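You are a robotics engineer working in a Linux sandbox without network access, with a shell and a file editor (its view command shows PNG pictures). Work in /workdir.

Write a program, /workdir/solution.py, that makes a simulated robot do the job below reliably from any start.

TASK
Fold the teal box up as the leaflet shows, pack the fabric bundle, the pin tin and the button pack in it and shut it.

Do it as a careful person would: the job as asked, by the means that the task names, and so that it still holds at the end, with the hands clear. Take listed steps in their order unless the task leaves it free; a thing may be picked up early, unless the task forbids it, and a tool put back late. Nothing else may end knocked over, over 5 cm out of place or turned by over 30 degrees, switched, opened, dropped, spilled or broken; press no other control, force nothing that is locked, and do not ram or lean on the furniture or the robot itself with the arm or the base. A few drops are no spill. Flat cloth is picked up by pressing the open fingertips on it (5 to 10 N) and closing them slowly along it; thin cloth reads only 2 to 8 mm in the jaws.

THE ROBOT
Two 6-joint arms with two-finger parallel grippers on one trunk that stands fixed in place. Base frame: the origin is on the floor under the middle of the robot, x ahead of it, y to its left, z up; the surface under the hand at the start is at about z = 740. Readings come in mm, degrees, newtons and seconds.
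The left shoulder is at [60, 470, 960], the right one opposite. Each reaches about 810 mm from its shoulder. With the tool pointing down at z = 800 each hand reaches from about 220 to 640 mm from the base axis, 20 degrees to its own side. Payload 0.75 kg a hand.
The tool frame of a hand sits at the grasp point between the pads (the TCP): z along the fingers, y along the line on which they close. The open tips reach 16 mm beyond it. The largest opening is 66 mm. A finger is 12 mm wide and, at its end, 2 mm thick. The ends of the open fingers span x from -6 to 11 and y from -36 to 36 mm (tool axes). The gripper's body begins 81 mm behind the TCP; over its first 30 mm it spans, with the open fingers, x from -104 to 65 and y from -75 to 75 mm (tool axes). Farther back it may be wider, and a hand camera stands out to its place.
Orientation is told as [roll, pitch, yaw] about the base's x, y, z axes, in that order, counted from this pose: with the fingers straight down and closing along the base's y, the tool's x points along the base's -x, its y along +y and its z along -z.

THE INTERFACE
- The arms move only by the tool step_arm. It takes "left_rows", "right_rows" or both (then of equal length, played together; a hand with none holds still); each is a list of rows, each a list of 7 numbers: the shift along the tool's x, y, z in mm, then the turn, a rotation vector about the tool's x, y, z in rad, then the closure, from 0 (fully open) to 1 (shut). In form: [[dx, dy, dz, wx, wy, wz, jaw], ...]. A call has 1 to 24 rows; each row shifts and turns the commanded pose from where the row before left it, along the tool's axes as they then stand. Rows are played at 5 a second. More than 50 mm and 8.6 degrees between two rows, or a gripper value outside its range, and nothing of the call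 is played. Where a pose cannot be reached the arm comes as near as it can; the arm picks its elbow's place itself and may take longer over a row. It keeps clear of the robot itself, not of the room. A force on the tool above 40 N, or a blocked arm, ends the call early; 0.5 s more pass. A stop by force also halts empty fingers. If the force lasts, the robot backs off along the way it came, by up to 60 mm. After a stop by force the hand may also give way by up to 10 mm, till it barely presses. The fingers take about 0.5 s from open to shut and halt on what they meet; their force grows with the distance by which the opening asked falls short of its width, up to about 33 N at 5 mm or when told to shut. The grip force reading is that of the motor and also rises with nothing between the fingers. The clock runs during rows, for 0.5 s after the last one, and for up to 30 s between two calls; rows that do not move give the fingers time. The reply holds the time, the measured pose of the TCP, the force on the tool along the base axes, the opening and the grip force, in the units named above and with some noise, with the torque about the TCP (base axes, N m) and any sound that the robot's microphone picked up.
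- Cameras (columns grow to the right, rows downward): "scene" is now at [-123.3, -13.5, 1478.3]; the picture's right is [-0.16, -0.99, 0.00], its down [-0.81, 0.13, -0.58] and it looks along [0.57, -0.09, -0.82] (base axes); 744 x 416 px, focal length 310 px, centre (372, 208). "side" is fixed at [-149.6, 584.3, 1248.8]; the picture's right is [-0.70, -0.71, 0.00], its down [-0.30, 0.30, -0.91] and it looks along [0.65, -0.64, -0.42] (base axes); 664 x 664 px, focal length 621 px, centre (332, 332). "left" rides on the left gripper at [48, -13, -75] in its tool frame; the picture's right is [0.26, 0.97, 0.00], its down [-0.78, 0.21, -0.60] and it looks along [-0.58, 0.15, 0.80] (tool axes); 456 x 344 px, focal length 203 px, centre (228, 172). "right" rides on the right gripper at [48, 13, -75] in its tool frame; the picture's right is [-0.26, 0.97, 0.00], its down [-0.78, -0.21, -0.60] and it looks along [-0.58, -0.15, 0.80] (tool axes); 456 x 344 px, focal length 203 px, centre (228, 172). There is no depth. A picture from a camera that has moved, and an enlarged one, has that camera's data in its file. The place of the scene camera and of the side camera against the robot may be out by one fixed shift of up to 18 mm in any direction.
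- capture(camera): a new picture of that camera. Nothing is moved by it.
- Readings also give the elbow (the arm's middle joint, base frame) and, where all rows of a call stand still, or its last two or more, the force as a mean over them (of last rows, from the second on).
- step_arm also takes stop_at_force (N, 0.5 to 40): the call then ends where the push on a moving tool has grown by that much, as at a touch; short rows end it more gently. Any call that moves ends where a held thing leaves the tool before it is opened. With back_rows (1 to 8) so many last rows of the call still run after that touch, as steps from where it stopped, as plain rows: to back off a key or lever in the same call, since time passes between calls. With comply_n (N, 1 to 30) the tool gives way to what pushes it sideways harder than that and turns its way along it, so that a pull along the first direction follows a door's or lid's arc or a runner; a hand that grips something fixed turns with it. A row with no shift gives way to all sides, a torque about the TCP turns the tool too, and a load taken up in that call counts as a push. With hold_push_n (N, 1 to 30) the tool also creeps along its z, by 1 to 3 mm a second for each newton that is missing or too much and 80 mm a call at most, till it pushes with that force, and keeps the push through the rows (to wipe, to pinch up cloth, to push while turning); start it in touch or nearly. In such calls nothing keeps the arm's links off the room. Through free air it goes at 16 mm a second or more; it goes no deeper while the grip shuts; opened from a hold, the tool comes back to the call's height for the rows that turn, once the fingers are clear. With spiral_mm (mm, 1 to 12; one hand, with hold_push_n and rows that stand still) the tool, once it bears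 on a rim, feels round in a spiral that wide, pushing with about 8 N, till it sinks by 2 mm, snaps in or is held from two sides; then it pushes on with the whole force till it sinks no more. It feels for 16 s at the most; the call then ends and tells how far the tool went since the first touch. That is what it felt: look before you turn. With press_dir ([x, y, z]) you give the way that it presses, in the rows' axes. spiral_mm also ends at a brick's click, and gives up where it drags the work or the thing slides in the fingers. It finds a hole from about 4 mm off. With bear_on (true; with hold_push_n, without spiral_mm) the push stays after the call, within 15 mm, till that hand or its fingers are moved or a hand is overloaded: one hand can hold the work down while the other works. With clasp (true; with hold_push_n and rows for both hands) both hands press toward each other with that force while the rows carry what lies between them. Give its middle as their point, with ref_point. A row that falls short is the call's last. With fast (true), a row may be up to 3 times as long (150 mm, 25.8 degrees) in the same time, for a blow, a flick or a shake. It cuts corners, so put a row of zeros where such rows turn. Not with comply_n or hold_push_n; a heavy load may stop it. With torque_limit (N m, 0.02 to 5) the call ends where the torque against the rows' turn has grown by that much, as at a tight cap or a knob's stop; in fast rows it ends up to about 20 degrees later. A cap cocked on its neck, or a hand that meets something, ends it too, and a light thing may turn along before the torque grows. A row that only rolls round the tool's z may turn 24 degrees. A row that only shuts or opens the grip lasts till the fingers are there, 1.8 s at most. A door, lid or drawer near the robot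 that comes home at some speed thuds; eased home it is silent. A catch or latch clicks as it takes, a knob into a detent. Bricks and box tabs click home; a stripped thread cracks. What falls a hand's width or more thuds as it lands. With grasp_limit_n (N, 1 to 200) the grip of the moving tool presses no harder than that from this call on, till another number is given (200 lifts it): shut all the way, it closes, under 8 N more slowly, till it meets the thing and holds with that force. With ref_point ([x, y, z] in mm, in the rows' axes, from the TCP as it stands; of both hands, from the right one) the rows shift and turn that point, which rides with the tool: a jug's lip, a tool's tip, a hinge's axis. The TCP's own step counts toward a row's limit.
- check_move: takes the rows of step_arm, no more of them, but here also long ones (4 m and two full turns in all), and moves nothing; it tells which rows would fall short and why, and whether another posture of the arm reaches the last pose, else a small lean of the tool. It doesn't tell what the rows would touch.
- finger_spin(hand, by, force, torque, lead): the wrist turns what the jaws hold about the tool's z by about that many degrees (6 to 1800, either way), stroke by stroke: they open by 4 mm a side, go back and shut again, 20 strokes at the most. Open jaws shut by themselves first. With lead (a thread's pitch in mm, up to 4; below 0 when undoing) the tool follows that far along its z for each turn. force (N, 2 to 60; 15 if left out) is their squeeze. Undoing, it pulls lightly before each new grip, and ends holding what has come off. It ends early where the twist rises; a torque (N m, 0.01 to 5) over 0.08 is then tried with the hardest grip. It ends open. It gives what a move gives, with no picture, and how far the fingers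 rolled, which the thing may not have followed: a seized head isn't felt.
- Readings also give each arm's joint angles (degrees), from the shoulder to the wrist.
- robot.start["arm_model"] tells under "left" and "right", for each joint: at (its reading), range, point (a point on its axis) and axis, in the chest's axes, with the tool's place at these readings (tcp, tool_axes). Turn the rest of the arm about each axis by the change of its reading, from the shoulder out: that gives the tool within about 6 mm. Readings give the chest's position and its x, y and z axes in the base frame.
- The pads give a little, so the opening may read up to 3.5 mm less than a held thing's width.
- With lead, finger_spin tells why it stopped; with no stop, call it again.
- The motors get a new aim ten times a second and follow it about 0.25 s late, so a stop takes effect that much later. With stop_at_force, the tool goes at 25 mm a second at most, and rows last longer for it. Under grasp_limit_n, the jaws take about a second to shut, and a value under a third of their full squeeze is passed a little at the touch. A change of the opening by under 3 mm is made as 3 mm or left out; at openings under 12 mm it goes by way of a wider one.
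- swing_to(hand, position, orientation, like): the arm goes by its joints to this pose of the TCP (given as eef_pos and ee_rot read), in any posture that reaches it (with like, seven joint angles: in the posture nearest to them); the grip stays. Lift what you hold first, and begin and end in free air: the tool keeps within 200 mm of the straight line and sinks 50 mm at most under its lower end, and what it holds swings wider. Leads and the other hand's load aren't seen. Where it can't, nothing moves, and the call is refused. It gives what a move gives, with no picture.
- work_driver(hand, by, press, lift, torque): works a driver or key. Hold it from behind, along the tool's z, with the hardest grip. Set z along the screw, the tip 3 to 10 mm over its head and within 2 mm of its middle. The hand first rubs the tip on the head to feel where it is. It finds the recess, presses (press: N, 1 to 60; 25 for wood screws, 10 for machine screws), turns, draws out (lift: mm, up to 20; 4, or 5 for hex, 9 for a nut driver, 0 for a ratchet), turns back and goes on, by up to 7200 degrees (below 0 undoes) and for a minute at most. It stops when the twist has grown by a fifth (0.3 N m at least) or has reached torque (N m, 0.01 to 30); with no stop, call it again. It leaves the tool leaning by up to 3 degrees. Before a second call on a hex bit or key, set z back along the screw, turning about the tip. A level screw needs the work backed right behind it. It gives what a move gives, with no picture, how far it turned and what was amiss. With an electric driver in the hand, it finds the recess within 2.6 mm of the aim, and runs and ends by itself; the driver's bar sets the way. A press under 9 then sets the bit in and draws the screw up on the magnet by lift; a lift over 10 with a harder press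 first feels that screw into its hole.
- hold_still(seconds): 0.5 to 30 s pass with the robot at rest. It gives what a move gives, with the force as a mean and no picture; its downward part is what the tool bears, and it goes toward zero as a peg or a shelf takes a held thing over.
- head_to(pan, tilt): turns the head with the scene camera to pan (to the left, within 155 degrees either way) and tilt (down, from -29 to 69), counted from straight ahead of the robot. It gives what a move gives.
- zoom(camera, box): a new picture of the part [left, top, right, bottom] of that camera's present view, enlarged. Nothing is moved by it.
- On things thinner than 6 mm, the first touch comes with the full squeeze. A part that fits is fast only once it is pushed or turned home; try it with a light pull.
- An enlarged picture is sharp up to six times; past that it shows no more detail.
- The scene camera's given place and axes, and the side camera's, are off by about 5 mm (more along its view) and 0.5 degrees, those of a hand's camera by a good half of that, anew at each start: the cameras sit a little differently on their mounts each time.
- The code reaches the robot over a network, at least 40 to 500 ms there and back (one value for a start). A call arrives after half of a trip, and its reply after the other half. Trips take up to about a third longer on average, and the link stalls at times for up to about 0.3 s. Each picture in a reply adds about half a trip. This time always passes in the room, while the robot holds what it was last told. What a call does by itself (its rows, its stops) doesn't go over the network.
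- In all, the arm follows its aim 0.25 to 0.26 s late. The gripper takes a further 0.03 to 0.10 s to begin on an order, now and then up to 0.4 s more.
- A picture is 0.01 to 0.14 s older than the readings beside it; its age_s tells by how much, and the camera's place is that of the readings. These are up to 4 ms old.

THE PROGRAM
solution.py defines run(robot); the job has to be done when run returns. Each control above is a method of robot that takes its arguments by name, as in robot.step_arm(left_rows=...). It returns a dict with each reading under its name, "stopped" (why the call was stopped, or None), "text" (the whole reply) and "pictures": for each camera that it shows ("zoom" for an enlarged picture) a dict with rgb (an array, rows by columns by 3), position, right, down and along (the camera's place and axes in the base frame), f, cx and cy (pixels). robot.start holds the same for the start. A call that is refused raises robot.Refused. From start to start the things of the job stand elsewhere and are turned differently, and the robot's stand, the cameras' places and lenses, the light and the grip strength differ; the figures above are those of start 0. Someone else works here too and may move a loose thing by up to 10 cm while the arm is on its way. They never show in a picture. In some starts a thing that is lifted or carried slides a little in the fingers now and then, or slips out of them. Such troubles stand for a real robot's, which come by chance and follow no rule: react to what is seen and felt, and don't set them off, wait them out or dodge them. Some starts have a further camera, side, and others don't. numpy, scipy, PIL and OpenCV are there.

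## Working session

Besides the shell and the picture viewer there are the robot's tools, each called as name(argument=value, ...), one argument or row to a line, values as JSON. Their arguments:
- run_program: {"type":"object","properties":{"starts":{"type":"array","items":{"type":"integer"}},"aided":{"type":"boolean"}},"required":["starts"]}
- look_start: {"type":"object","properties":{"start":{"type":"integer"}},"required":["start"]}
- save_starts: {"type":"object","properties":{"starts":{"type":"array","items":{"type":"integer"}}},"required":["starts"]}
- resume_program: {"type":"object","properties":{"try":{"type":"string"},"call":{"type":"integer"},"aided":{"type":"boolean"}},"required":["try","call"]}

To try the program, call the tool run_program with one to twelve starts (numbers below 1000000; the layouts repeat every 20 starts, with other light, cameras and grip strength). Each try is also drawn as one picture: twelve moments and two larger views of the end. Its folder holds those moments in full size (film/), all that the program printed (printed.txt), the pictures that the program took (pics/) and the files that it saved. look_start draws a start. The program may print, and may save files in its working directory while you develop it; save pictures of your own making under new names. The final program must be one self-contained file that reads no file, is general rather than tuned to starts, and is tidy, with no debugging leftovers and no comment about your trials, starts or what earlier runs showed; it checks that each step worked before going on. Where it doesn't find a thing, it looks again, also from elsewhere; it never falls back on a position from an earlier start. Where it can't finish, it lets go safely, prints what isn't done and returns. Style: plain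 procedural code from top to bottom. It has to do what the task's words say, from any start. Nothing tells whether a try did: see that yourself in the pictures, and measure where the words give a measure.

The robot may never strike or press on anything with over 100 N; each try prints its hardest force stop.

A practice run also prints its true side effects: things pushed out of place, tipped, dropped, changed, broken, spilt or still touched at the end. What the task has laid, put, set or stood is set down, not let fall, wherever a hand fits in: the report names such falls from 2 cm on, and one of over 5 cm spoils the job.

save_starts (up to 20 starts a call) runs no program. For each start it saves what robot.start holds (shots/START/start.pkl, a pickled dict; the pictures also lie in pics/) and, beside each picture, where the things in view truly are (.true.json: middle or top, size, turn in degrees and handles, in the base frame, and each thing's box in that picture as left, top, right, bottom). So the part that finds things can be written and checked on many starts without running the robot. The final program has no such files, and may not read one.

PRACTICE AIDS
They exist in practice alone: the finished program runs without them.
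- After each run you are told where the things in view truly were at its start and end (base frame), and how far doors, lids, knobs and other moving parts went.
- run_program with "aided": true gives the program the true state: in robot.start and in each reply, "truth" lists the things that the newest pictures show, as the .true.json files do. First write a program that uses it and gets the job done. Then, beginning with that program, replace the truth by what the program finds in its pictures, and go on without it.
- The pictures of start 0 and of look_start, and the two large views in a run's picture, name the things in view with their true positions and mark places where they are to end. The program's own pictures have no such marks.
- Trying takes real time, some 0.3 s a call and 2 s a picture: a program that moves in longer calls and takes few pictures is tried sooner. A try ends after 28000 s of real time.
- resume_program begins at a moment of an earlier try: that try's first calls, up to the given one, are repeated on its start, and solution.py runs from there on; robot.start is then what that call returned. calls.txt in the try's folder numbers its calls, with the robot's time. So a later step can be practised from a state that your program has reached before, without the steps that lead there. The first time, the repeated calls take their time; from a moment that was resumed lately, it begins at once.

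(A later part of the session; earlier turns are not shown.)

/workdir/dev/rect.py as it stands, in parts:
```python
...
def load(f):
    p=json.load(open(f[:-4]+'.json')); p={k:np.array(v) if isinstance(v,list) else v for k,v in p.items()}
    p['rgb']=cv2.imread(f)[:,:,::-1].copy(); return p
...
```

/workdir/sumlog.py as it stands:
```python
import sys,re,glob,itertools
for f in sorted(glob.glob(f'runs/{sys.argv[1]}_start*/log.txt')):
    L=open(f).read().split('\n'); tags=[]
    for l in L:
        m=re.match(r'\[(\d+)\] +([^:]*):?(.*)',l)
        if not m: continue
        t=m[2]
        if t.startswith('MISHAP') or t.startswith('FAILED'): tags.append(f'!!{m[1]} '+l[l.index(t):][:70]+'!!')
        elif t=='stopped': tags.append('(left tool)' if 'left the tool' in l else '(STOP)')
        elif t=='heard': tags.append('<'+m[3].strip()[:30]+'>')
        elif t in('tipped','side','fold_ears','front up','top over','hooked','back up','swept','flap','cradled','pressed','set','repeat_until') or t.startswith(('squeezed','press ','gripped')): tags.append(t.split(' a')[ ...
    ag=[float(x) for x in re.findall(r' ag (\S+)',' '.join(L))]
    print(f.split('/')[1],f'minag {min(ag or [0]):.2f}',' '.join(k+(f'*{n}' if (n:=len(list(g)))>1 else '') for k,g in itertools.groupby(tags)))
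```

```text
truly, parts that move: teal box right front ear turns from 90 (shut) to 0 (open) degrees: -0 at the start, -20.7 to 147.1 on the way, 89.6 at the end; teal box right side turns from 90 (shut) to 0 (open) degrees: -0 at the start, -0 to 143.6 on the way, 89 at the end; teal box front wall turns from 90 (shut) to 0 (open) degrees: -0 at the start, -0 to 90.9 on the way, 89.4 at the end; teal box wall top turns from 90 (shut) to 0 (open) degrees: -0 at the start, -0 to 97 on the way, 86.5 at the end; teal box inner wall turns from 90 (shut) to 0 (open) degrees: -0 at the start, -0 to 109.4 on the way, 92.7 at the end; teal box right back ear turns from 90 (shut) to 0 (open) degrees: 0 at the start, -20.6 to 143.4 on the way, 89.6 at the end; teal box left front ear turns from 90 (shut) to 0 (open) degrees: -0 at the start, -2.9 to 141.4 on the way, 89.6 at the end; teal box back wall turns from 90 (shut) to 0 (open) degrees: -0 at the start, -2 to 90.5 on the way, 89.9 at the end
A step failed and is taken up again: stopped in row 5 (left hand): the force on the tool passed its limit at 40 N (the readings are from after the stop); the commanded pose is now the measured one
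end 574 box [395, 33, 741] y-175 t0 RFE=90 LFE=90 FW=89 WT=86 IW=93 L=92 LF=88 LW=96

start 61: the program ran to its end; ended at 1557 s after 805 calls; force stops 0; side effects: none; picture: runs/065_start61/film.png
truly, at the start (base frame, mm): teal box middle [443.0, -76.0, 741.0], turned -146.0 degrees; fabric bundle middle [369.0, 307.0, 749.0], turned 51.0 degrees; teal box inside top [444.0, -78.0, 743.0], turned -146.0 degrees; pin tin middle [531.0, 231.0, 749.0], turned -153.0 degrees; button pack middle [670.0, 239.0, 749.0], turned -79.0 degrees; teal box right front ear middle [291.0, -42.0, 741.0], turned to -0.0 degrees (shut 90.0, open 0.0); teal box right side middle [353.0, -136.0, 741.0], turned to -0.0 degrees (shut 90.0, open 0.0); teal box front wall middle [380.0, 17.0, 741.0], turned to -0.0 degrees (shut 90.0, open 0.0); teal box wall top middle [364.0, 41.0, 741.0], turned to -0.0 degrees (shut 90.0, open 0.0); teal box inner wall middle [349.0, 65.0, 741.0], turned to -0.0 degrees (shut 90.0, open 0.0); teal box right back ear middle [415.0, -229.0, 741.0], turned to 0.0 degrees (shut 90.0, open 0.0); teal box left front ear middle [469.0, 77.0, 741.0], turned to -0.0 degrees (shut 90.0, open 0.0); teal box left side middle [532.0, -17.0, 741.0], turned to -0.0 degrees (shut 90.0, open 0.0); teal box back wall middle [505.0, -170.0, 741.0], turned to -0.0 degrees (shut 90.0, open 0.0); teal box left back ear middle [594.0, -110.0, 741.0], turned to 0.0 degrees (shut 90.0, open 0.0); teal box right lid wing middle [485.0, -315.0, 741.0], turned to 0.0 degrees (shut 90.0, open 0.0)
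truly, at the end (base frame, mm): teal box middle [400.0, 14.0, 741.0], turned -178.0 degrees; fabric bundle middle [401.0, -17.0, 752.0], turned 2.0 degrees; teal box inside top [400.0, 13.0, 743.0], turned -178.0 degrees; pin tin middle [423.0, 45.0, 752.0], turned 148.0 degrees; button pack middle [489.0, 384.0, 749.0], turned -92.0 degrees; teal box lid flap middle [409.0, -241.0, 888.0], turned to 66.9 degrees (shut 90.0, open 0.0); folded yellow t-shirt middle [468.0, -653.0, 771.0], turned -89.0 degrees; folded yellow t-shirt middle [466.0, -650.0, 750.0], turned -91.0 degrees; teal box right lid wing middle [330.0, -173.0, 838.0], turned to 92.0 degrees (shut 90.0, open 0.0); teal box lid middle [406.0, -179.0, 820.0], turned to -0.7 degrees (shut 90.0, open 0.0); teal box left lid wing middle [482.0, -168.0, 838.0], turned to 93.1 degrees (shut 90.0, open 0.0); teal box wall top middle [397.0, 98.0, 793.0], turned to 79.5 degrees (shut 90.0, open 0.0); teal box front wall middle [397.0, 101.0, 767.0], turned to 89.5 degrees (shut 90.0, open 0.0); teal box right front ear middle [344.0, 96.0, 768.0], turned to 89.6 degrees (shut 90.0, open 0.0); teal box inner wall middle [397.0, 94.0, 769.0], turned to 99.5 degrees (shut 90.0, open 0.0); teal box left front ear middle [450.0, 100.0, 768.0], turned to 89.6 degrees (shut 90.0, open 0.0)
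truly, parts that move: teal box right front ear turns from 90 (shut) to 0 (open) degrees: -0 at the start, -24.5 to 148.4 on the way, 89.6 at the end; teal box right side turns from 90 (shut) to 0 (open) degrees: -0 at the start, -0 to 145 on the way, 88.8 at the end; teal box front wall turns from 90 (shut) to 0 (open) degrees: -0 at the start, -0 to 90.7 on the way, 89.5 at the end; teal box wall top turns from 90 (shut) to 0 (open) degrees: -0 at the start, -0.1 to 94.2 on the way, 79.5 at the end; teal box inner wall turns from 90 (shut) to 0 (open) degrees: -0 at the start, -0 to 109.9 on the way, 99.5 at the end; teal box right back ear turns from 90 (shut) to 0 (open) degrees: 0 at the start, -24.4 to 143.6 on the way, 84.3 at the end; teal box left front ear turns from 90 (shut) to 0 (open) degrees: -0 at the start, -2.7 to 142.9 on the way, 89.6 at the end; teal box left side turns from 90 (shut) to 0 (open) degrees: -0 at the start, -0 to 135.8 on the way, 88.7 at the end
A step failed and is taken up again: the box doesn't look as it should
A step failed and is taken up again: the button pack is no longer under the fingers
A step failed and is taken up again: the box doesn't look as it should
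A step failed and is taken up again: the box doesn't look as it should
A step failed and is taken up again: the box doesn't look as it should
FAILED 804 Trouble("the button pack isn't in the box") ['job:1908', 'pack:1842']
end 805 box [400, 14, 741] y-178 t0 RFE=90 LFE=90 FW=90 WT=80 IW=100 LF=67 RW=92 LW=93

start 62: the program ran to its end; ended at 1445 s after 809 calls; force stops 0; side effects: none; picture: runs/065_start62/film.png
truly, at the start (base frame, mm): teal box middle [459.0, -90.0, 741.0], turned -150.0 degrees; fabric bundle middle [353.0, 280.0, 749.0], turned 127.0 degrees; teal box inside top [459.0, -91.0, 743.0], turned -150.0 degrees; pin tin middle [455.0, 275.0, 749.0], turned -37.0 degrees; button pack middle [601.0, 262.0, 749.0], turned -54.0 degrees; teal box right front ear middle [310.0, -46.0, 741.0], turned to -0.0 degrees (shut 90.0, open 0.0); teal box wall top middle [388.0, 32.0, 741.0], turned to -0.0 degrees (shut 90.0, open 0.0); teal box inner wall middle [374.0, 57.0, 741.0], turned to -0.0 degrees (shut 90.0, open 0.0); teal box front wall middle [403.0, 7.0, 741.0], turned to -0.0 degrees (shut 90.0, open 0.0); teal box right side middle [366.0, -143.0, 741.0], turned to -0.0 degrees (shut 90.0, open 0.0); teal box left front ear middle [495.0, 61.0, 741.0], turned to -0.0 degrees (shut 90.0, open 0.0); teal box right back ear middle [421.0, -240.0, 741.0], turned to 0.0 degrees (shut 90.0, open 0.0); teal box left side middle [552.0, -37.0, 741.0], turned to -0.0 degrees (shut 90.0, open 0.0); teal box back wall middle [514.0, -187.0, 741.0], turned to -0.0 degrees (shut 90.0, open 0.0); teal box left back ear middle [607.0, -134.0, 741.0], turned to 0.0 degrees (shut 90.0, open 0.0)
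truly, at the end (base frame, mm): teal box middle [399.0, 24.0, 741.0], turned -177.0 degrees; fabric bundle middle [403.0, -7.0, 752.0], turned 3.0 degrees; teal box inside top [399.0, 23.0, 743.0], turned -177.0 degrees; pin tin middle [422.0, 54.0, 752.0], turned -100.0 degrees; button pack middle [592.0, 264.0, 749.0], turned -56.0 degrees; teal box lid flap middle [412.0, -205.0, 911.0], turned to 65.8 degrees (shut 90.0, open 0.0); folded yellow t-shirt middle [468.0, -653.0, 771.0], turned -89.0 degrees; folded yellow t-shirt middle [466.0, -650.0, 750.0], turned -91.0 degrees; teal box lid middle [409.0, -159.0, 832.0], turned to 11.7 degrees (shut 90.0, open 0.0); teal box right lid wing middle [333.0, -151.0, 847.0], turned to 92.0 degrees (shut 90.0, open 0.0); teal box wall top middle [394.0, 108.0, 793.0], turned to 78.9 degrees (shut 90.0, open 0.0); teal box front wall middle [394.0, 111.0, 767.0], turned to 89.5 degrees (shut 90.0, open 0.0); teal box inner wall middle [394.0, 104.0, 769.0], turned to 100.1 degrees (shut 90.0, open 0.0); teal box right front ear middle [341.0, 104.0, 768.0], turned to 89.6 degrees (shut 90.0, open 0.0); teal box left front ear middle [447.0, 111.0, 768.0], turned to 89.6 degrees (shut 90.0, open 0.0); teal box left lid wing middle [485.0, -142.0, 847.0], turned to 92.9 degrees (shut 90.0, open 0.0)
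truly, parts that move: teal box right front ear turns from 90 (shut) to 0 (open) degrees: -0 at the start, -16.2 to 144 on the way, 89.6 at the end; teal box wall top turns from 90 (shut) to 0 (open) degrees: -0 at the start, -0.1 to 93.8 on the way, 78.9 at the end; teal box inner wall turns from 90 (shut) to 0 (open) degrees: -0 at the start, -0 to 107.3 on the way, 100.1 at the end; teal box front wall turns from 90 (shut) to 0 (open) degrees: -0 at the start, -0 to 90.6 on the way, 89.5 at the end; teal box right side turns from 90 (shut) to 0 (open) degrees: -0 at the start, -0 to 141.9 on the way, 88.7 at the end; teal box left front ear turns from 90 (shut) to 0 (open) degrees: -0 at the start, -3.2 to 143.3 on the way, 89.6 at the end; teal box right back ear turns from 90 (shut) to 0 (open) degrees: 0 at the start, -16.1 to 142.2 on the way, 84 at the end; teal box left side turns from 90 (shut) to 0 (open) degrees: -0 at the start, -0 to 136.1 on the way, 88.6 at the end
A step failed and is taken up again: the fabric bundle is no longer under the fingers
A step failed and is taken up again: the box doesn't look as it should
A step failed and is taken up again: the box doesn't look as it should
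A step failed and is taken up again: the box doesn't look as it should
A step failed and is taken up again: the box doesn't look as it should
A step failed and is taken up again: the box doesn't look as it should
A step failed and is taken up again: the box doesn't look as it should
FAILED 808 Trouble("the button pack isn't in the box") ['job:1908', 'pack:1842']
end 809 box [399, 24, 741] y-177 t0 RFE=90 LFE=90 FW=90 WT=79 IW=100 L=12 LF=66 RW=92 LW=93

start 63: the program ran to its end; ended at 1383 s after 769 calls; force stops 0; side effects: none; picture: runs/065_start63/film.png
truly, at the start (base frame, mm): teal box middle [370.0, -107.0, 741.0], turned -163.0 degrees; fabric bundle middle [359.0, 262.0, 749.0], turned -89.0 degrees; teal box inside top [371.0, -109.0, 743.0], turned -163.0 degrees; pin tin middle [476.0, 234.0, 749.0], turned -4.0 degrees; button pack middle [497.0, 337.0, 749.0], turned 134.0 degrees; teal box right front ear middle [235.0, -31.0, 741.0], turned to -0.0 degrees (shut 90.0, open 0.0); teal box front wall middle [337.0, 0.0, 741.0], turned to -0.0 degrees (shut 90.0, open 0.0); teal box wall top middle [329.0, 28.0, 741.0], turned to -0.0 degrees (shut 90.0, open 0.0); teal box inner wall middle [320.0, 55.0, 741.0], turned to -0.0 degrees (shut 90.0, open 0.0); teal box right side middle [268.0, -139.0, 741.0], turned to -0.0 degrees (shut 90.0, open 0.0); teal box left front ear middle [439.0, 32.0, 741.0], turned to -0.0 degrees (shut 90.0, open 0.0); teal box left side middle [473.0, -76.0, 741.0], turned to -0.0 degrees (shut 90.0, open 0.0); teal box right back ear middle [301.0, -245.0, 741.0], turned to 0.0 degrees (shut 90.0, open 0.0); teal box back wall middle [403.0, -214.0, 741.0], turned to -0.0 degrees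 (shut 90.0, open 0.0); teal box left back ear middle [505.0, -182.0, 741.0], turned to 0.0 degrees (shut 90.0, open 0.0)
truly, at the end (base frame, mm): teal box middle [403.0, 17.0, 741.0], turned -177.0 degrees; fabric bundle middle [403.0, -10.0, 752.0], turned 3.0 degrees; teal box inside top [403.0, 16.0, 743.0], turned -177.0 degrees; pin tin middle [426.0, 47.0, 752.0], turned -75.0 degrees; button pack middle [496.0, 331.0, 749.0], turned 134.0 degrees; teal box lid flap middle [415.0, -223.0, 902.0], turned to 67.7 degrees (shut 90.0, open 0.0); folded yellow t-shirt middle [368.0, -653.0, 771.0], turned -89.0 degrees; folded yellow t-shirt middle [366.0, -650.0, 750.0], turned -91.0 degrees; teal box right lid wing middle [336.0, -163.0, 844.0], turned to 91.6 degrees (shut 90.0, open 0.0); teal box lid middle [412.0, -170.0, 827.0], turned to 4.8 degrees (shut 90.0, open 0.0); teal box wall top middle [399.0, 101.0, 793.0], turned to 83.0 degrees (shut 90.0, open 0.0); teal box left lid wing middle [488.0, -156.0, 844.0], turned to 91.4 degrees (shut 90.0, open 0.0); teal box front wall middle [399.0, 104.0, 767.0], turned to 89.5 degrees (shut 90.0, open 0.0); teal box right front ear middle [346.0, 98.0, 768.0], turned to 89.6 degrees (shut 90.0, open 0.0); teal box inner wall middle [399.0, 97.0, 768.0], turned to 96.1 degrees (shut 90.0, open 0.0); teal box left front ear middle [452.0, 103.0, 768.0], turned to 89.6 degrees (shut 90.0, open 0.0)
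truly, parts that move: teal box right front ear turns from 90 (shut) to 0 (open) degrees: -0 at the start, -14.7 to 147.2 on the way, 89.6 at the end; teal box front wall turns from 90 (shut) to 0 (open) degrees: -0 at the start, -0 to 90.8 on the way, 89.5 at the end; teal box wall top turns from 90 (shut) to 0 (open) degrees: -0 at the start, -0.1 to 95.2 on the way, 83 at the end; teal box inner wall turns from 90 (shut) to 0 (open) degrees: -0 at the start, -0 to 109.5 on the way, 96.1 at the end; teal box right side turns from 90 (shut) to 0 (open) degrees: -0 at the start, -0 to 141.7 on the way, 88.8 at the end; teal box left front ear turns from 90 (shut) to 0 (open) degrees: -0 at the start, -6.1 to 142.8 on the way, 89.6 at the end; teal box left side turns from 90 (shut) to 0 (open) degrees: -0 at the start, -0 to 137.5 on the way, 88.9 at the end; teal box right back ear turns from 90 (shut) to 0 (open) degrees: 0 at the start, -14.7 to 142.4 on the way, 84.5 at the end
A step failed and is taken up again: the box doesn't look as it should
A step failed and is taken up again: the box doesn't look as it should
A step failed and is taken up again: the box doesn't look as it should
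A step failed and is taken up again: the box doesn't look as it should
A step failed and is taken up again: the box doesn't look as it should
A step failed and is taken up again: the box doesn't look as it should
FAILED 768 Trouble("the button pack isn't in the box") ['job:1908', 'pack:1842']
end 769 box [403, 17, 741] y-177 t0 RFE=90 LFE=90 FW=90 WT=83 IW=96 L=5 LF=68 RW=92 LW=91

start 64: the program ran to its end; ended at 1407 s after 765 calls; force stops 0; side effects: none; picture: runs/065_start64/film.png
truly, at the start (base frame, mm): teal box middle [463.0, -91.0, 741.0], turned -167.0 degrees; fabric bundle middle [265.0, 226.0, 749.0], turned -151.0 degrees; teal box inside top [463.0, -93.0, 743.0], turned -167.0 degrees; pin tin middle [370.0, 362.0, 749.0], turned -96.0 degrees; button pack middle [470.0, 261.0, 749.0], turned -87.0 degrees; teal box inner wall middle [424.0, 74.0, 741.0], turned to -0.0 degrees (shut 90.0, open 0.0); teal box right front ear middle [333.0, -6.0, 741.0], turned to -0.0 degrees (shut 90.0, open 0.0); teal box wall top middle [430.0, 46.0, 741.0], turned to -0.0 degrees (shut 90.0, open 0.0); teal box right side middle [359.0, -116.0, 741.0], turned to -0.0 degrees (shut 90.0, open 0.0); teal box front wall middle [437.0, 18.0, 741.0], turned to -0.0 degrees (shut 90.0, open 0.0); teal box left front ear middle [541.0, 43.0, 741.0], turned to -0.0 degrees (shut 90.0, open 0.0); teal box right back ear middle [384.0, -225.0, 741.0], turned to 0.0 degrees (shut 90.0, open 0.0); yellow t-shirt middle [765.0, 239.0, 768.0], its own corners (two of the hem, then the upper outer ends) [[702.0, 257.0, 742.0], [731.0, 170.0, 742.0], [761.0, 143.0, 741.0], [721.0, 321.0, 741.0]], the middle of its top edge [865.0, 218.0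, 742.0], 20% lying open; teal box back wall middle [489.0, -201.0, 741.0], turned to -0.0 degrees (shut 90.0, open 0.0); teal box left side middle [567.0, -67.0, 741.0], turned to -0.0 degrees (shut 90.0, open 0.0)
truly, at the end (base frame, mm): teal box middle [400.0, 20.0, 741.0], turned -177.0 degrees; fabric bundle middle [400.0, -6.0, 752.0], turned 3.0 degrees; teal box inside top [401.0, 19.0, 743.0], turned -177.0 degrees; pin tin middle [423.0, 49.0, 752.0], turned -150.0 degrees; button pack middle [474.0, 258.0, 749.0], turned -88.0 degrees; teal box lid flap middle [411.0, -209.0, 910.0], turned to 67.9 degrees (shut 90.0, open 0.0); folded yellow t-shirt middle [368.0, -653.0, 771.0], turned -89.0 degrees; folded yellow t-shirt middle [366.0, -650.0, 750.0], turned -91.0 degrees; teal box lid middle [409.0, -163.0, 831.0], turned to 11.1 degrees (shut 90.0, open 0.0); teal box right lid wing middle [331.0, -154.0, 847.0], turned to 90.7 degrees (shut 90.0, open 0.0); teal box wall top middle [397.0, 104.0, 793.0], turned to 83.9 degrees (shut 90.0, open 0.0); teal box front wall middle [397.0, 107.0, 767.0], turned to 89.5 degrees (shut 90.0, open 0.0); teal box right front ear middle [344.0, 101.0, 768.0], turned to 89.6 degrees (shut 90.0, open 0.0); teal box inner wall middle [397.0, 100.0, 768.0], turned to 95.3 degrees (shut 90.0, open 0.0); teal box left front ear middle [449.0, 106.0, 768.0], turned to 89.6 degrees (shut 90.0, open 0.0); teal box left lid wing middle [484.0, -147.0, 847.0], turned to 93.1 degrees (shut 90.0, open 0.0)
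truly, parts that move: teal box inner wall turns from 90 (shut) to 0 (open) degrees: -0 at the start, -0 to 109.2 on the way, 95.3 at the end; teal box right front ear turns from 90 (shut) to 0 (open) degrees: -0 at the start, -25.2 to 148.1 on the way, 89.6 at the end; teal box wall top turns from 90 (shut) to 0 (open) degrees: -0 at the start, -0.1 to 95.1 on the way, 83.9 at the end; teal box right side turns from 90 (shut) to 0 (open) degrees: -0 at the start, -0 to 145.2 on the way, 88.9 at the end; teal box front wall turns from 90 (shut) to 0 (open) degrees: -0 at the start, -0 to 90.5 on the way, 89.5 at the end; teal box left front ear turns from 90 (shut) to 0 (open) degrees: -0 at the start, -4.3 to 142.3 on the way, 89.6 at the end; teal box right back ear turns from 90 (shut) to 0 (open) degrees: 0 at the start, -25.2 to 142.4 on the way, 84.3 at the end; teal box back wall turns from 90 (shut) to 0 (open) degrees: -0 at the start, -1.9 to 88.1 on the way, 36.1 at the end
A step failed and is taken up again: the box doesn't look as it should
A step failed and is taken up again: the box doesn't look as it should
A step failed and is taken up again: the box doesn't look as it should
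A step failed and is taken up again: the box doesn't look as it should
A step failed and is taken up again: the box doesn't look as it should
A step failed and is taken up again: the box doesn't look as it should
FAILED 764 Trouble("the button pack isn't in the box") ['job:1908', 'pack:1842']
end 765 box [400, 20, 741] y-177 t0 RFE=90 LFE=90 FW=90 WT=84 IW=95 L=11 LF=68 RW=91 LW=93

start 65: the program ran to its end; ended at 1623 s after 844 calls; force stops 0; side effects: none; picture: runs/065_start65/film.png
truly, at the start (base frame, mm): teal box middle [451.0, -65.0, 741.0], turned -179.0 degrees; fabric bundle middle [325.0, 285.0, 749.0], turned -36.0 degrees; teal box inside top [451.0, -67.0, 743.0], turned -179.0 degrees; pin tin middle [316.0, 384.0, 749.0], turned -123.0 degrees; button pack middle [514.0, 348.0, 749.0], turned -106.0 degrees; teal box right front ear middle [343.0, 47.0, 741.0], turned to -0.0 degrees (shut 90.0, open 0.0); teal box right side middle [344.0, -66.0, 741.0], turned to -0.0 degrees (shut 90.0, open 0.0); teal box front wall middle [450.0, 47.0, 741.0], turned to -0.0 degrees (shut 90.0, open 0.0); teal box wall top middle [450.0, 76.0, 741.0], turned to -0.0 degrees (shut 90.0, open 0.0); teal box right back ear middle [345.0, -178.0, 741.0], turned to 0.0 degrees (shut 90.0, open 0.0); teal box inner wall middle [449.0, 105.0, 741.0], turned to -0.0 degrees (shut 90.0, open 0.0); teal box back wall middle [452.0, -177.0, 741.0], turned to -0.0 degrees (shut 90.0, open 0.0); teal box left front ear middle [557.0, 49.0, 741.0], turned to -0.0 degrees (shut 90.0, open 0.0); teal box left side middle [558.0, -64.0, 741.0], turned to -0.0 degrees (shut 90.0, open 0.0); teal box right lid wing middle [356.0, -288.0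, 741.0], turned to 0.0 degrees (shut 90.0, open 0.0); teal box left back ear middle [559.0, -176.0, 741.0], turned to 0.0 degrees (shut 90.0, open 0.0)
truly, at the end (base frame, mm): teal box middle [395.0, 28.0, 741.0], turned -177.0 degrees; fabric bundle middle [399.0, 0.0, 752.0], turned 3.0 degrees; teal box inside top [395.0, 26.0, 743.0], turned -177.0 degrees; pin tin middle [419.0, 57.0, 752.0], turned 179.0 degrees; button pack middle [523.0, 342.0, 749.0], turned -107.0 degrees; folded yellow t-shirt middle [368.0, -603.0, 771.0], turned -89.0 degrees; folded yellow t-shirt middle [366.0, -600.0, 750.0], turned -91.0 degrees; teal box lid flap middle [408.0, -225.0, 890.0], turned to 66.2 degrees (shut 90.0, open 0.0); teal box right lid wing middle [329.0, -159.0, 839.0], turned to 94.7 degrees (shut 90.0, open 0.0); teal box lid middle [405.0, -165.0, 821.0], turned to -0.5 degrees (shut 90.0, open 0.0); teal box wall top middle [391.0, 111.0, 793.0], turned to 82.2 degrees (shut 90.0, open 0.0); teal box front wall middle [390.0, 114.0, 767.0], turned to 89.5 degrees (shut 90.0, open 0.0); teal box inner wall middle [391.0, 107.0, 768.0], turned to 96.9 degrees (shut 90.0, open 0.0); teal box left lid wing middle [480.0, -152.0, 839.0], turned to 93.1 degrees (shut 90.0, open 0.0); teal box right front ear middle [338.0, 108.0, 768.0], turned to 89.6 degrees (shut 90.0, open 0.0); teal box left front ear middle [443.0, 114.0, 768.0], turned to 89.6 degrees (shut 90.0, open 0.0)
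truly, parts that move: teal box right front ear turns from 90 (shut) to 0 (open) degrees: -0 at the start, -23.8 to 143.4 on the way, 89.6 at the end; teal box right side turns from 90 (shut) to 0 (open) degrees: -0 at the start, -0 to 144.7 on the way, 88.9 at the end; teal box front wall turns from 90 (shut) to 0 (open) degrees: -0 at the start, -0 to 90.6 on the way, 89.5 at the end; teal box wall top turns from 90 (shut) to 0 (open) degrees: -0 at the start, -0.1 to 97 on the way, 82.2 at the end; teal box right back ear turns from 90 (shut) to 0 (open) degrees: 0 at the start, -23.8 to 146.2 on the way, 85.4 at the end; teal box inner wall turns from 90 (shut) to 0 (open) degrees: -0 at the start, -0 to 109.5 on the way, 96.9 at the end; teal box back wall turns from 90 (shut) to 0 (open) degrees: -0 at the start, -2.1 to 90.5 on the way, 37.2 at the end; teal box left front ear turns from 90 (shut) to 0 (open) degrees: -0 at the start, -2.5 to 141.7 on the way, 89.6 at the end
A step failed and is taken up again: the box doesn't look as it should
A step failed and is taken up again: the box doesn't look as it should
A step failed and is taken up again: the box doesn't look as it should
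A step failed and is taken up again: the box doesn't look as it should
A step failed and is taken up again: the box doesn't look as it should
A step failed and is taken up again: the box doesn't look as it should
FAILED 843 Trouble("the button pack isn't in the box") ['job:1908', 'pack:1842']
end 844 box [395, 28, 741] y-177 t0 RFE=90 LFE=90 FW=90 WT=82 IW=97 LF=66 RW=95 LW=93

start 66: the program ran to its end; ended at 1445 s after 773 calls; force stops 0; side effects: none; picture: runs/065_start66/film.png
truly, at the start (base frame, mm): teal box middle [403.0, -74.0, 741.0], turned -171.0 degrees; fabric bundle middle [332.0, 257.0, 749.0], turned -170.0 degrees; teal box inside top [403.0, -76.0, 743.0], turned -171.0 degrees; pin tin middle [535.0, 265.0, 749.0], turned -1.0 degrees; button pack middle [460.0, 231.0, 749.0], turned -98.0 degrees; teal box right side middle [297.0, -91.0, 741.0], turned to -0.0 degrees (shut 90.0, open 0.0); teal box right back ear middle [315.0, -201.0, 741.0], turned to 0.0 degrees (shut 90.0, open 0.0); teal box back wall middle [420.0, -185.0, 741.0], turned to -0.0 degrees (shut 90.0, open 0.0); teal box right front ear middle [279.0, 20.0, 741.0], turned to -0.0 degrees (shut 90.0, open 0.0); teal box front wall middle [385.0, 37.0, 741.0], turned to -0.0 degrees (shut 90.0, open 0.0); teal box left side middle [508.0, -57.0, 741.0], turned to -0.0 degrees (shut 90.0, open 0.0); teal box wall top middle [380.0, 65.0, 741.0], turned to -0.0 degrees (shut 90.0, open 0.0); teal box left back ear middle [526.0, -167.0, 741.0], turned to 0.0 degrees (shut 90.0, open 0.0); teal box inner wall middle [376.0, 93.0, 741.0], turned to -0.0 degrees (shut 90.0, open 0.0); teal box right lid wing middle [342.0, -309.0, 741.0],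 turned to 0.0 degrees (shut 90.0, open 0.0); teal box lid middle [437.0, -291.0, 741.0], turned to 0.0 degrees (shut 90.0, open 0.0)
truly, at the end (base frame, mm): teal box middle [403.0, 27.0, 741.0], turned -176.0 degrees; fabric bundle middle [404.0, -5.0, 752.0], turned -176.0 degrees; teal box inside top [403.0, 25.0, 743.0], turned -176.0 degrees; pin tin middle [424.0, 54.0, 752.0], turned -72.0 degrees; button pack middle [461.0, 221.0, 749.0], turned -100.0 degrees; folded yellow t-shirt middle [368.0, -653.0, 771.0], turned -89.0 degrees; teal box lid flap middle [420.0, -206.0, 906.0], turned to 68.6 degrees (shut 90.0, open 0.0); folded yellow t-shirt middle [366.0, -650.0, 750.0], turned -91.0 degrees; teal box wall top middle [397.0, 110.0, 793.0], turned to 87.6 degrees (shut 90.0, open 0.0); teal box right lid wing middle [341.0, -152.0, 845.0], turned to 94.4 degrees (shut 90.0, open 0.0); teal box lid middle [417.0, -158.0, 828.0], turned to 12.3 degrees (shut 90.0, open 0.0); teal box front wall middle [396.0, 114.0, 767.0], turned to 89.4 degrees (shut 90.0, open 0.0); teal box right front ear middle [344.0, 106.0, 767.0], turned to 89.6 degrees (shut 90.0, open 0.0); teal box inner wall middle [397.0, 107.0, 768.0], turned to 91.6 degrees (shut 90.0, open 0.0); teal box left front ear middle [449.0, 114.0, 767.0], turned to 89.6 degrees (shut 90.0, open 0.0); teal box left lid wing middle [493.0, -141.0, 845.0], turned to 89.8 degrees (shut 90.0, open 0.0)
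truly, parts that move: teal box right side turns from 90 (shut) to 0 (open) degrees: -0 at the start, -0 to 142 on the way, 89.1 at the end; teal box right back ear turns from 90 (shut) to 0 (open) degrees: 0 at the start, -16.3 to 146 on the way, 84.8 at the end; teal box back wall turns from 90 (shut) to 0 (open) degrees: -0 at the start, -2.1 to 87.4 on the way, 33.6 at the end; teal box right front ear turns from 90 (shut) to 0 (open) degrees: -0 at the start, -16.4 to 143.4 on the way, 89.6 at the end; teal box front wall turns from 90 (shut) to 0 (open) degrees: -0 at the start, -0 to 90.7 on the way, 89.4 at the end; teal box left side turns from 90 (shut) to 0 (open) degrees: -0 at the start, -0 to 135.8 on the way, 89 at the end; teal box wall top turns from 90 (shut) to 0 (open) degrees: -0 at the start, -0.1 to 97.4 on the way, 87.6 at the end; teal box left back ear turns from 90 (shut) to 0 (open) degrees: 0 at the start, -2.8 to 141.9 on the way, 84.1 at the end
A step failed and is taken up again: the box doesn't look as it should
A step failed and is taken up again: the box doesn't look as it should
A step failed and is taken up again: the box doesn't look as it should
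A step failed and is taken up again: the box doesn't look as it should
A step failed and is taken up again: the box doesn't look as it should
A step failed and is taken up again: the box doesn't look as it should
FAILED 772 Trouble("the button pack isn't in the box") ['job:1908', 'pack:1842']
end 773 box [403, 27, 741] y-176 t0 RFE=90 LFE=90 FW=89 WT=88 IW=92 L=12 LF=69 RW=94 LW=90

start 68: the program ran to its end; ended at 1498 s after 769 calls; force stops 0; side effects: none; picture: runs/065_start68/film.png
truly, at the start (base frame, mm): teal box middle [347.0, -41.0, 741.0], turned -142.0 degrees; fabric bundle middle [267.0, 383.0, 749.0], turned -145.0 degrees; teal box inside top [348.0, -42.0, 743.0], turned -142.0 degrees; pin tin middle [361.0, 314.0, 749.0], turned -98.0 degrees; button pack middle [477.0, 330.0, 749.0], turned -21.0 degrees; teal box front wall middle [278.0, 48.0, 741.0], turned to -0.0 degrees (shut 90.0, open 0.0); teal box wall top middle [260.0, 71.0, 741.0], turned to -0.0 degrees (shut 90.0, open 0.0); teal box inner wall middle [243.0, 93.0, 741.0], turned to -0.0 degrees (shut 90.0, open 0.0); teal box right side middle [262.0, -107.0, 741.0], turned to -0.0 degrees (shut 90.0, open 0.0); teal box left front ear middle [362.0, 114.0, 741.0], turned to -0.0 degrees (shut 90.0, open 0.0); teal box left side middle [431.0, 25.0, 741.0], turned to -0.0 degrees (shut 90.0, open 0.0); teal box back wall middle [416.0, -129.0, 741.0], turned to -0.0 degrees (shut 90.0, open 0.0); teal box right back ear middle [331.0, -195.0, 741.0], turned to 0.0 degrees (shut 90.0, open 0.0); teal box left back ear middle [500.0, -63.0, 741.0], turned to 0.0 degrees (shut 90.0, open 0.0); teal box lid middle [481.0, -214.0, 741.0], turned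 to 0.0 degrees (shut 90.0, open 0.0); teal box right lid wing middle [407.0, -276.0, 741.0], turned to 0.0 degrees (shut 90.0, open 0.0)
truly, at the end (base frame, mm): teal box middle [397.0, 24.0, 741.0], turned -177.0 degrees; fabric bundle middle [398.0, -4.0, 752.0], turned 4.0 degrees; teal box inside top [397.0, 22.0, 743.0], turned -177.0 degrees; pin tin middle [421.0, 54.0, 752.0], turned -170.0 degrees; button pack middle [476.0, 327.0, 749.0], turned -18.0 degrees; folded yellow t-shirt middle [368.0, -603.0, 771.0], turned -89.0 degrees; folded yellow t-shirt middle [366.0, -600.0, 750.0], turned -91.0 degrees; teal box lid flap middle [411.0, -214.0, 903.0], turned to 68.0 degrees (shut 90.0, open 0.0); teal box lid middle [408.0, -163.0, 828.0], turned to 6.1 degrees (shut 90.0, open 0.0); teal box right lid wing middle [329.0, -156.0, 845.0], turned to 88.4 degrees (shut 90.0, open 0.0); teal box wall top middle [392.0, 107.0, 793.0], turned to 82.5 degrees (shut 90.0, open 0.0); teal box front wall middle [392.0, 111.0, 767.0], turned to 89.5 degrees (shut 90.0, open 0.0); teal box inner wall middle [392.0, 104.0, 768.0], turned to 96.6 degrees (shut 90.0, open 0.0); teal box left front ear middle [445.0, 110.0, 768.0], turned to 89.6 degrees (shut 90.0, open 0.0); teal box left lid wing middle [485.0, -147.0, 845.0], turned to 87.3 degrees (shut 90.0, open 0.0); teal box right side middle [315.0, 19.0, 767.0], turned to 88.9 degrees (shut 90.0, open 0.0)
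truly, parts that move: teal box front wall turns from 90 (shut) to 0 (open) degrees: -0 at the start, -0 to 90.6 on the way, 89.5 at the end; teal box wall top turns from 90 (shut) to 0 (open) degrees: -0 at the start, -0.1 to 96.2 on the way, 82.5 at the end; teal box inner wall turns from 90 (shut) to 0 (open) degrees: -0 at the start, -0 to 107.4 on the way, 96.6 at the end; teal box right side turns from 90 (shut) to 0 (open) degrees: -0 at the start, -0 to 141.7 on the way, 88.9 at the end; teal box left front ear turns from 90 (shut) to 0 (open) degrees: -0 at the start, -3.4 to 142.4 on the way, 89.6 at the end; teal box left side turns from 90 (shut) to 0 (open) degrees: -0 at the start, -0 to 136.2 on the way, 88.8 at the end; teal box back wall turns from 90 (shut) to 0 (open) degrees: -0 at the start, -2 to 89.7 on the way, 37 at the end; teal box right back ear turns from 90 (shut) to 0 (open) degrees: 0 at the start, -14.7 to 144 on the way, 84.5 at the end
A step failed and is taken up again: the box doesn't look as it should
A step failed and is taken up again: the box doesn't look as it should
A step failed and is taken up again: the box doesn't look as it should
A step failed and is taken up again: the box doesn't look as it should
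A step failed and is taken up again: the box doesn't look as it should
A step failed and is taken up again: the box doesn't look as it should
FAILED 768 Trouble("the button pack isn't in the box") ['job:1908', 'pack:1842']
end 769 box [397, 24, 741] y-177 t0 RFE=90 LFE=90 FW=90 WT=82 IW=97 L=6 LF=68 RW=88 LW=87
```

```bash
cd /workdir && grep -h "carry:" runs/065_start{40,44,63,68}/log.txt | cut -c1-90 | awk 'NR<=3 || /\] carry: .* ;/' | head -24; grep -h "carry: " runs/065_start*/log.txt | grep -o "err \[[^]]*\] t. ag ...." | sort | uniq | shuf -n 14 --random-source=solution.py; grep -n -B4 -A3 "stopped:" runs/065_start60/log.txt | cut -c1-260; python3 sumlog.py 065 | cut -c1-330
```

```text
[419] carry: at [402  24] y184 err [ 3.3 -0.5 -1. ] t0 ag 0.86  ; L=12
[461] carry: at [402  24] y184 err [ 3.3 -0.5 -1. ] t0 ag 0.91  ; LW=90
[500] carry: at [402  24] y184 err [ 3.3 -0.5 -1. ] t0 ag 0.88  ; RW=92
[453] carry: at [394  26] y182 err [-0.5 -0.5  0.2] t0 ag 0.88  ; WT=86 IW=93
[487] carry: at [394  26] y182 err [ 0.5 -0.5  0.2] t0 ag 0.93  ; WT=86 IW=93
[526] carry: at [395  26] y182 err [-0.1 -0.5  0. ] t0 ag 0.81  ; WT=86 IW=93
[570] carry: at [395  26] y182 err [-0.1 -0.5  0. ] t0 ag 0.81  ; WT=86 IW=93
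[614] carry: at [395  26] y182 err [-0.1 -0.5  0. ] t0 ag 0.81  ; WT=86 IW=93
[662] carry: at [395  26] y182 err [-0.1 -0.5  0. ] t0 ag 0.77  ; WT=86 IW=93
[706] carry: at [394  26] y182 err [-0.5 -0.5  0.2] t0 ag 0.81  ; WT=86 IW=93
[757] carry: at [395  26] y182 err [-0.1 -0.5  0. ] t0 ag 0.81  ; WT=86 IW=93
[440] carry: at [404  20] y183 err [ 1.8  0.5 -0. ] t0 ag 0.87  ; 
[483] carry: at [405  18] y183 err [ 1.8  1.  -0. ] t0 ag 0.91  ; 
[516] carry: at [405  18] y183 err [ 1.7  1.  -0.2] t0 ag 0.80  ; 
[560] carry: at [405  18] y183 err [ 1.7  1.  -0.2] t0 ag 0.80  ; 
[610] carry: at [405  18] y183 err [ 1.7  1.  -0. ] t0 ag 0.80  ; 
[657] carry: at [405  18] y183 err [ 1.7  1.  -0. ] t0 ag 0.77  ; 
[702] carry: at [405  18] y183 err [ 1.7  1.  -0. ] t0 ag 0.80  ; 
[743] carry: at [405  18] y183 err [ 1.7  1.  -0. ] t0 ag 0.80  ; 
[442] carry: at [397  26] y184 err [0.9 1.5 0.6] t0 ag 0.87  ; 
[479] carry: at [398  25] y183 err [1.  1.  0.4] t0 ag 0.93  ; 
[516] carry: at [398  24] y183 err [1.  0.5 0.4] t0 ag 0.81  ; 
[559] carry: at [398  24] y183 err [1.  0.5 0.4] t0 ag 0.82  ; 
[606] carry: at [398  24] y183 err [1.  0.5 0.4] t0 ag 0.82  ; 
err [-0.1  0.  -0. ] t0 ag 0.88
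err [-0.5 -0.5  0.2] t0 ag 0.77
err [ 0.3  0.  -0. ] t0 ag 0.79
err [-0.1  0.  -0. ] t0 ag 0.93
err [-0.1 -0.5 -0.2] t0 ag 0.80
err [1.8 0.5 0.6] t0 ag 0.81
err [ 3.3 -0.5 -1. ] t0 ag 0.86
err [1.6 0.  0.2] t0 ag 0.80
err [-0.5 -0.5  0.2] t0 ag 0.78
err [1.  0.5 0.5] t0 ag 0.80
err [ 0.4 -1.  -0.1] t0 ag 0.80
err [ 2.2  0.  -0.4] t0 ag 0.79
err [1.1 0.5 0.3] t0 ag 0.79
err [ 2.5 -0.5 -0.2] t0 ag 0.78
1-[68] calibrate: at [407 -18] y193 err [ 1.6 -0.5 -0.5] t0 ag 0.98  ; 
2:[78]   stopped: stopped in row 5 (left hand): the force on the tool passed its limit at 40 N (the readings
3-[79]   MISHAP stopped in row 5 (left hand): the force on the tool passed its limit at 40 N (the r: box [406, -15, 742] y-167 t0  | l p=[-90  -3   6] e=[0 0 0] F=[  8 -12   1] w=5.0 | r p=[104   4   2] e=[0 0 0] F=[-4 -5  0] w=49.3
4-[92] repeat_until: at [407 -15] y193 err [1.1 0.  0.5] t0 ag 0.98 FW=2/0 WT=-3/0 IW=-0/0 BW=0/nan L=0/0 LF=0/0 RS=3/nan RFE=1/nan RBE=-1/0 RW=2/0 LS=-1/nan LFE=3/0 LBE=1/nan LW=-1/0 ; 
5-[104]   tipped: box [420, -12, 784] y-166 t31 RS=48 LS=31 FW=2 BW=10 | l p=[-90   0   5] e=[0 0 1] F=[-5 -3 21] w=7.9 | r p=[ 39  18 135] e=[-21  18   0] F=[14  8 -1] w=50.8
--
21-[246]   top over: box [397, 1, 741] y-164 t0 RS=90 LS=92 RFE=99 LFE=98 RBE=83 LBE=82 FW=91 WT=64 IW=5 | l p=[-55 -61  46] e=[-3 -7  1] F=[  7 -23  13] w=65.2 | r p=[79 37 20] e=[ 1  8 -8] F=[ 0  0 19] w=2.2
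22-[247] roll_over: at [399   1] y195 err [ 1.8  0.  -0.6] t0 ag 0.96 WT=61/64 IW=9/5 ; LFE=98 RFE=99
23-[249]   rolled: box [399, -1, 741] y-165 t0 RS=89 LS=88 RFE=89 LFE=89 RBE=83 LBE=82 FW=87 WT=76 IW=7 | l p=[-43 -85  53] e=[0 3 7] F=[-5 10 -1] w=55.1 | r p=[80 34 20] e=[ 0  9 -8] F=[-3  0 18] w=2.5
24-[251]   floor: box [399, -1, 741] y-165 t0 RS=90 LS=90 RFE=92 LFE=90 RBE=83 LBE=82 FW=90 WT=97 IW=58 | l p=[-44 -70   6] e=[0 3 0] F=[  7 -12   5] w=33.5 | r p=[80 34 20] e=[ 0  9 -8] F=[-4 -2 17] w=2.5
25:[252]   stopped: stopped in row 5 (left hand): the held thing left the tool; the commanded pose is now the 
26-[255]   squeezed 18: box [397, -1, 744] y-163 t2 RS=90 LS=88 RFE=90 LFE=90 RBE=83 LBE=82 FW=90 WT=71 IW=109 | l p=[-40 -81   7] e=[4 2 1] F=[-4 14 -6] w=8.6 | r p=[81 36 19] e=[ 2 10 -9] F=[-4 -4  3] w=2.2
27-[262] press_tabs_home: at [403   4] y196 err [ 3.8 -0.5 -0. ] t1 ag 0.97 FW=91/90 WT=60/72 IW=103/108 RS=88/90 LS=89/88 ; 
28-[270]   heard: click, click
--
36-[332] locate_lid: at [402  19] y182 err [ 2.6 -1.  -0.8] t0 ag 0.94 BW=39/38 L=13/14 LF=1/nan RBE=85/85 LBE=86/85 ; IW=93 WT=86
37-[339]   wing rolled: box [399, 21, 741] y-177 t0 RS=89 LS=89 RBE=85 LBE=84 FW=89 WT=86 IW=93 BW=36 L=16 RW=129 | l p=[-1 35  6] e=[ 0 -2  2] F=[-4  9 24] w=65.5 | r p=[ 58 185 148] e=[2 1 0] F=[12  6  1] w=2.9
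38-[345] locate_lid: at [402  20] y182 err [ 3.2 -1.  -0.8] t0 ag 0.93 BW=40/37 L=7/10 LF=-1/nan RBE=85/85 LBE=86/85 RW=75/nan ; IW=93 WT=86
39-[349]   round wing: box [399, 21, 741] y-177 t0 RS=89 LS=89 RBE=85 LBE=85 FW=89 WT=86 IW=93 BW=37 L=10 RW=76 | l p=[ 0 35  6] e=[ 0 -3  2] F=[-3  9 24] w=65.5 | r p=[ 85 212 118] e=[1 0 1] F=[6 3 4] w=65.9
40:[350]   stopped: stopped in row 24 (right hand): the held thing left the tool; the commanded pose is now th
41-[352]   swept: box [400, 22, 741] y-177 t0 RS=89 LS=89 RBE=85 LBE=85 FW=89 WT=86 IW=93 BW=39 L=16 RW=157 | l p=[ 0 35  7] e=[ 0 -3  2] F=[-6  9 24] w=65.2 | r p=[ 56 189 136] e=[ 3 -1  0] F=[13  5  3] w=13.0
42-[358] locate_lid: at [403  23] y184 err [2.7 1.  0.8] t0 ag 0.92 BW=39/38 L=9/14 LF=20/nan RBE=83/85 LBE=83/85 RW=98/nan ; IW=93 WT=86
43-[368]   wing rolled: box [400, 23, 741] y-177 t0 RS=89 LS=89 RBE=84 LBE=84 FW=89 WT=86 IW=93 BW=31 L=17 LW=118 | l p=[ 1 37  6] e=[-1 -3  2] F=[-7 10 28] w=65.5 | r p=[-57 192 144] e=[-1 -1  1] F=[-12  -5   0] w=5.0
44-[374] locate_lid: at [403  20] y182 err [ 2.8 -3.5 -1.8] t0 ag 0.92 BW=42/34 L=6/11 LF=-5/nan RBE=89/84 LBE=89/84 LW=74/nan ; IW=93 WT=86
45-[379]   round wing: box [400, 24, 741] y-176 t0 RS=89 LS=89 RBE=84 LBE=84 FW=89 WT=86 IW=93 BW=34 L=11 LW=69 | l p=[-1 33  6] e=[-2 -4  2] F=[-6  9 28] w=65.5 | r p=[-85 210 118] e=[-1 -1 -1] F=[8 2 3] w=65.9
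46:[381]   stopped: stopped in row 1 (right hand): the held thing left the tool; the commanded pose is now the
47-[383]   swept: box [400, 23, 741] y-176 t0 RS=89 LS=89 RBE=85 LBE=85 FW=89 WT=86 IW=93 BW=40 L=15 LW=162 | l p=[ 0 33  6] e=[-1 -4  2] F=[-1  7 27] w=65.5 | r p=[-56 191 138] e=[-3  3  0] F=[-18  -3  -4] w=12.2
48-[390] locate_lid: at [403  24] y184 err [ 2.8  0.  -0.2] t0 ag 0.92 BW=37/38 L=12/14 LF=12/nan RBE=83/85 LBE=84/85 LW=91/nan ; IW=93 WT=86
49-[397]   flap: box [400, 24, 741] y-176 t0 RS=89 LS=89 RBE=84 LBE=84 FW=89 IW=93 BW=32 L=20 LF=116 RW=92 LW=96 | l p=[ 1 37  6] e=[-1 -5  2] F=[ 0  3 29] w=65.5 | r p=[ -2 208 162] e=[-2  1  0] F=[-3  0  4] w=2.9
065_start40 minag 0.86 tipped side*2 fold_ears*2 front up top over (left tool) squeezed 18 <click, click> press 22 hooked back up swept*2 flap gripped set gripped set gripped set cradled pressed*2
065_start44 minag 0.75 tipped*2 side*2 fold_ears*2 front up top over squeezed 18 <click, click> press 22 hooked back up (left tool)*2 swept*2 flap gripped set gripped set gripped set !!546 MISHAP the box doesn't look as it should: box [395, 26, 741] y-178 t0 !! repeat_until gripped set !!587 MISHAP the box doesn't look as it sho
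065_start60 minag 0.86 (STOP) !!79 MISHAP stopped in row 5 (left hand): the force on the tool passed its !! repeat_until tipped side*2 fold_ears*2 front up top over (left tool) squeezed 18 <click, click> press 22 hooked back up (left tool) swept (left tool) swept flap gripped set gripped set gripped set cradled pressed
065_start61 minag 0.79 tipped*2 side*2 fold_ears*2 front up top over (left tool) squeezed 18 press 22 press 27 <click, click> press 27 hooked*2 back up swept*2 flap gripped set gripped set gripped set gripped set !!603 MISHAP the box doesn't look as it should: box [402, 22, 741] y-177 t0 !! repeat_until !!623 MISHAP the button p
065_start62 minag 0.79 tipped*2 side*2 fold_ears*2 front up top over squeezed 18 <click, click> press 22 hooked back up (left tool)*2 swept (left tool)*2 swept flap !!438 MISHAP the fabric bundle is no longer under the fingers: [('fab', [332!! repeat_until gripped set gripped set gripped set !!560 MISHAP the box doesn't look as 
065_start63 minag 0.76 tipped*2 side*2 fold_ears*2 front up top over squeezed 18 <click, click> press 22 hooked back up swept*2 flap gripped set gripped set gripped set !!536 MISHAP the box doesn't look as it should: box [403, 17, 741] y-177 t0 !! repeat_until gripped set !!583 MISHAP the box doesn't look as it should: box [403,
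065_start64 minag 0.76 tipped*2 side*2 fold_ears*2 front up top over squeezed 18 <click, click> press 22 hooked back up swept*2 flap gripped set gripped set gripped set !!534 MISHAP the box doesn't look as it should: box [400, 20, 741] y-177 t0 !! repeat_until gripped set !!575 MISHAP the box doesn't look as it should: box [400,
065_start65 minag 0.75 tipped*2 side*2 fold_ears*2 front up top over squeezed 18 <click, click> press 22 hooked*2 back up (left tool) swept (left tool)*3 swept flap gripped set gripped set gripped set !!599 MISHAP the box doesn't look as it should: box [395, 28, 741] y-177 t0 !! repeat_until gripped set !!650 MISHAP the box does
065_start66 minag 0.76 tipped*2 side*2 fold_ears*2 front up top over squeezed 18 <click, click> press 22 hooked back up (left tool) swept*2 flap gripped set gripped set gripped set !!529 MISHAP the box doesn't look as it should: box [403, 27, 741] y-176 t0 !! repeat_until gripped set !!580 MISHAP the box doesn't look as it shoul
065_start68 minag 0.79 tipped*2 side*2 fold_ears*2 front up top over squeezed 18 <click, click> press 22 hooked back up (left tool)*2 swept (left tool)*2 swept flap gripped set gripped set gripped set !!535 MISHAP the box doesn't look as it should: box [397, 24, 741] y-177 t0 !! repeat_until gripped set !!581 MISHAP the box does
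```

```bash
cd /workdir && cat > /tmp/ag.py <<'E'
import pickle,numpy as np,cv2,sys
from PIL import Image
G={'__name__':'x'}; exec(''.join(open(f'/workdir/dev/{p}.py').read() for p in('base','look','track','fold','pack')),G)
rows=[]
for f in sys.argv[1:]:
    d=pickle.load(open(f,'rb')); p=d['pics'][0]; ev=G['box_evidence'](p)
    cover=G['box_match'](p,ev,d['place'],d['found'])[1]>0
    im=p['rgb'].copy(); e=np.zeros_like(im); e[...,1]=(ev[0]>0)*200; e[...,0]=(ev[0]<0)*120; e[...,2]=cover*255
    print(f,G['agreement'](p,ev,d['place'],d['found']),im.shape)
    rows.append(np.vstack([im,e]))
Image.fromarray(np.hstack(rows)).resize((int(744*len(rows)*.75),int(832*.75))).save('/tmp/m.png')
E
python3 /tmp/ag.py runs/065_start44/loc453.pkl runs/065_start44/loc526.pkl runs/065_start44/loc662.pkl
```

```text
runs/065_start44/loc453.pkl 0.8773560266399687 (416, 744, 3)
runs/065_start44/loc526.pkl 0.8054134648468861 (416, 744, 3)
runs/065_start44/loc662.pkl 0.7709714230218273 (416, 744, 3)
```

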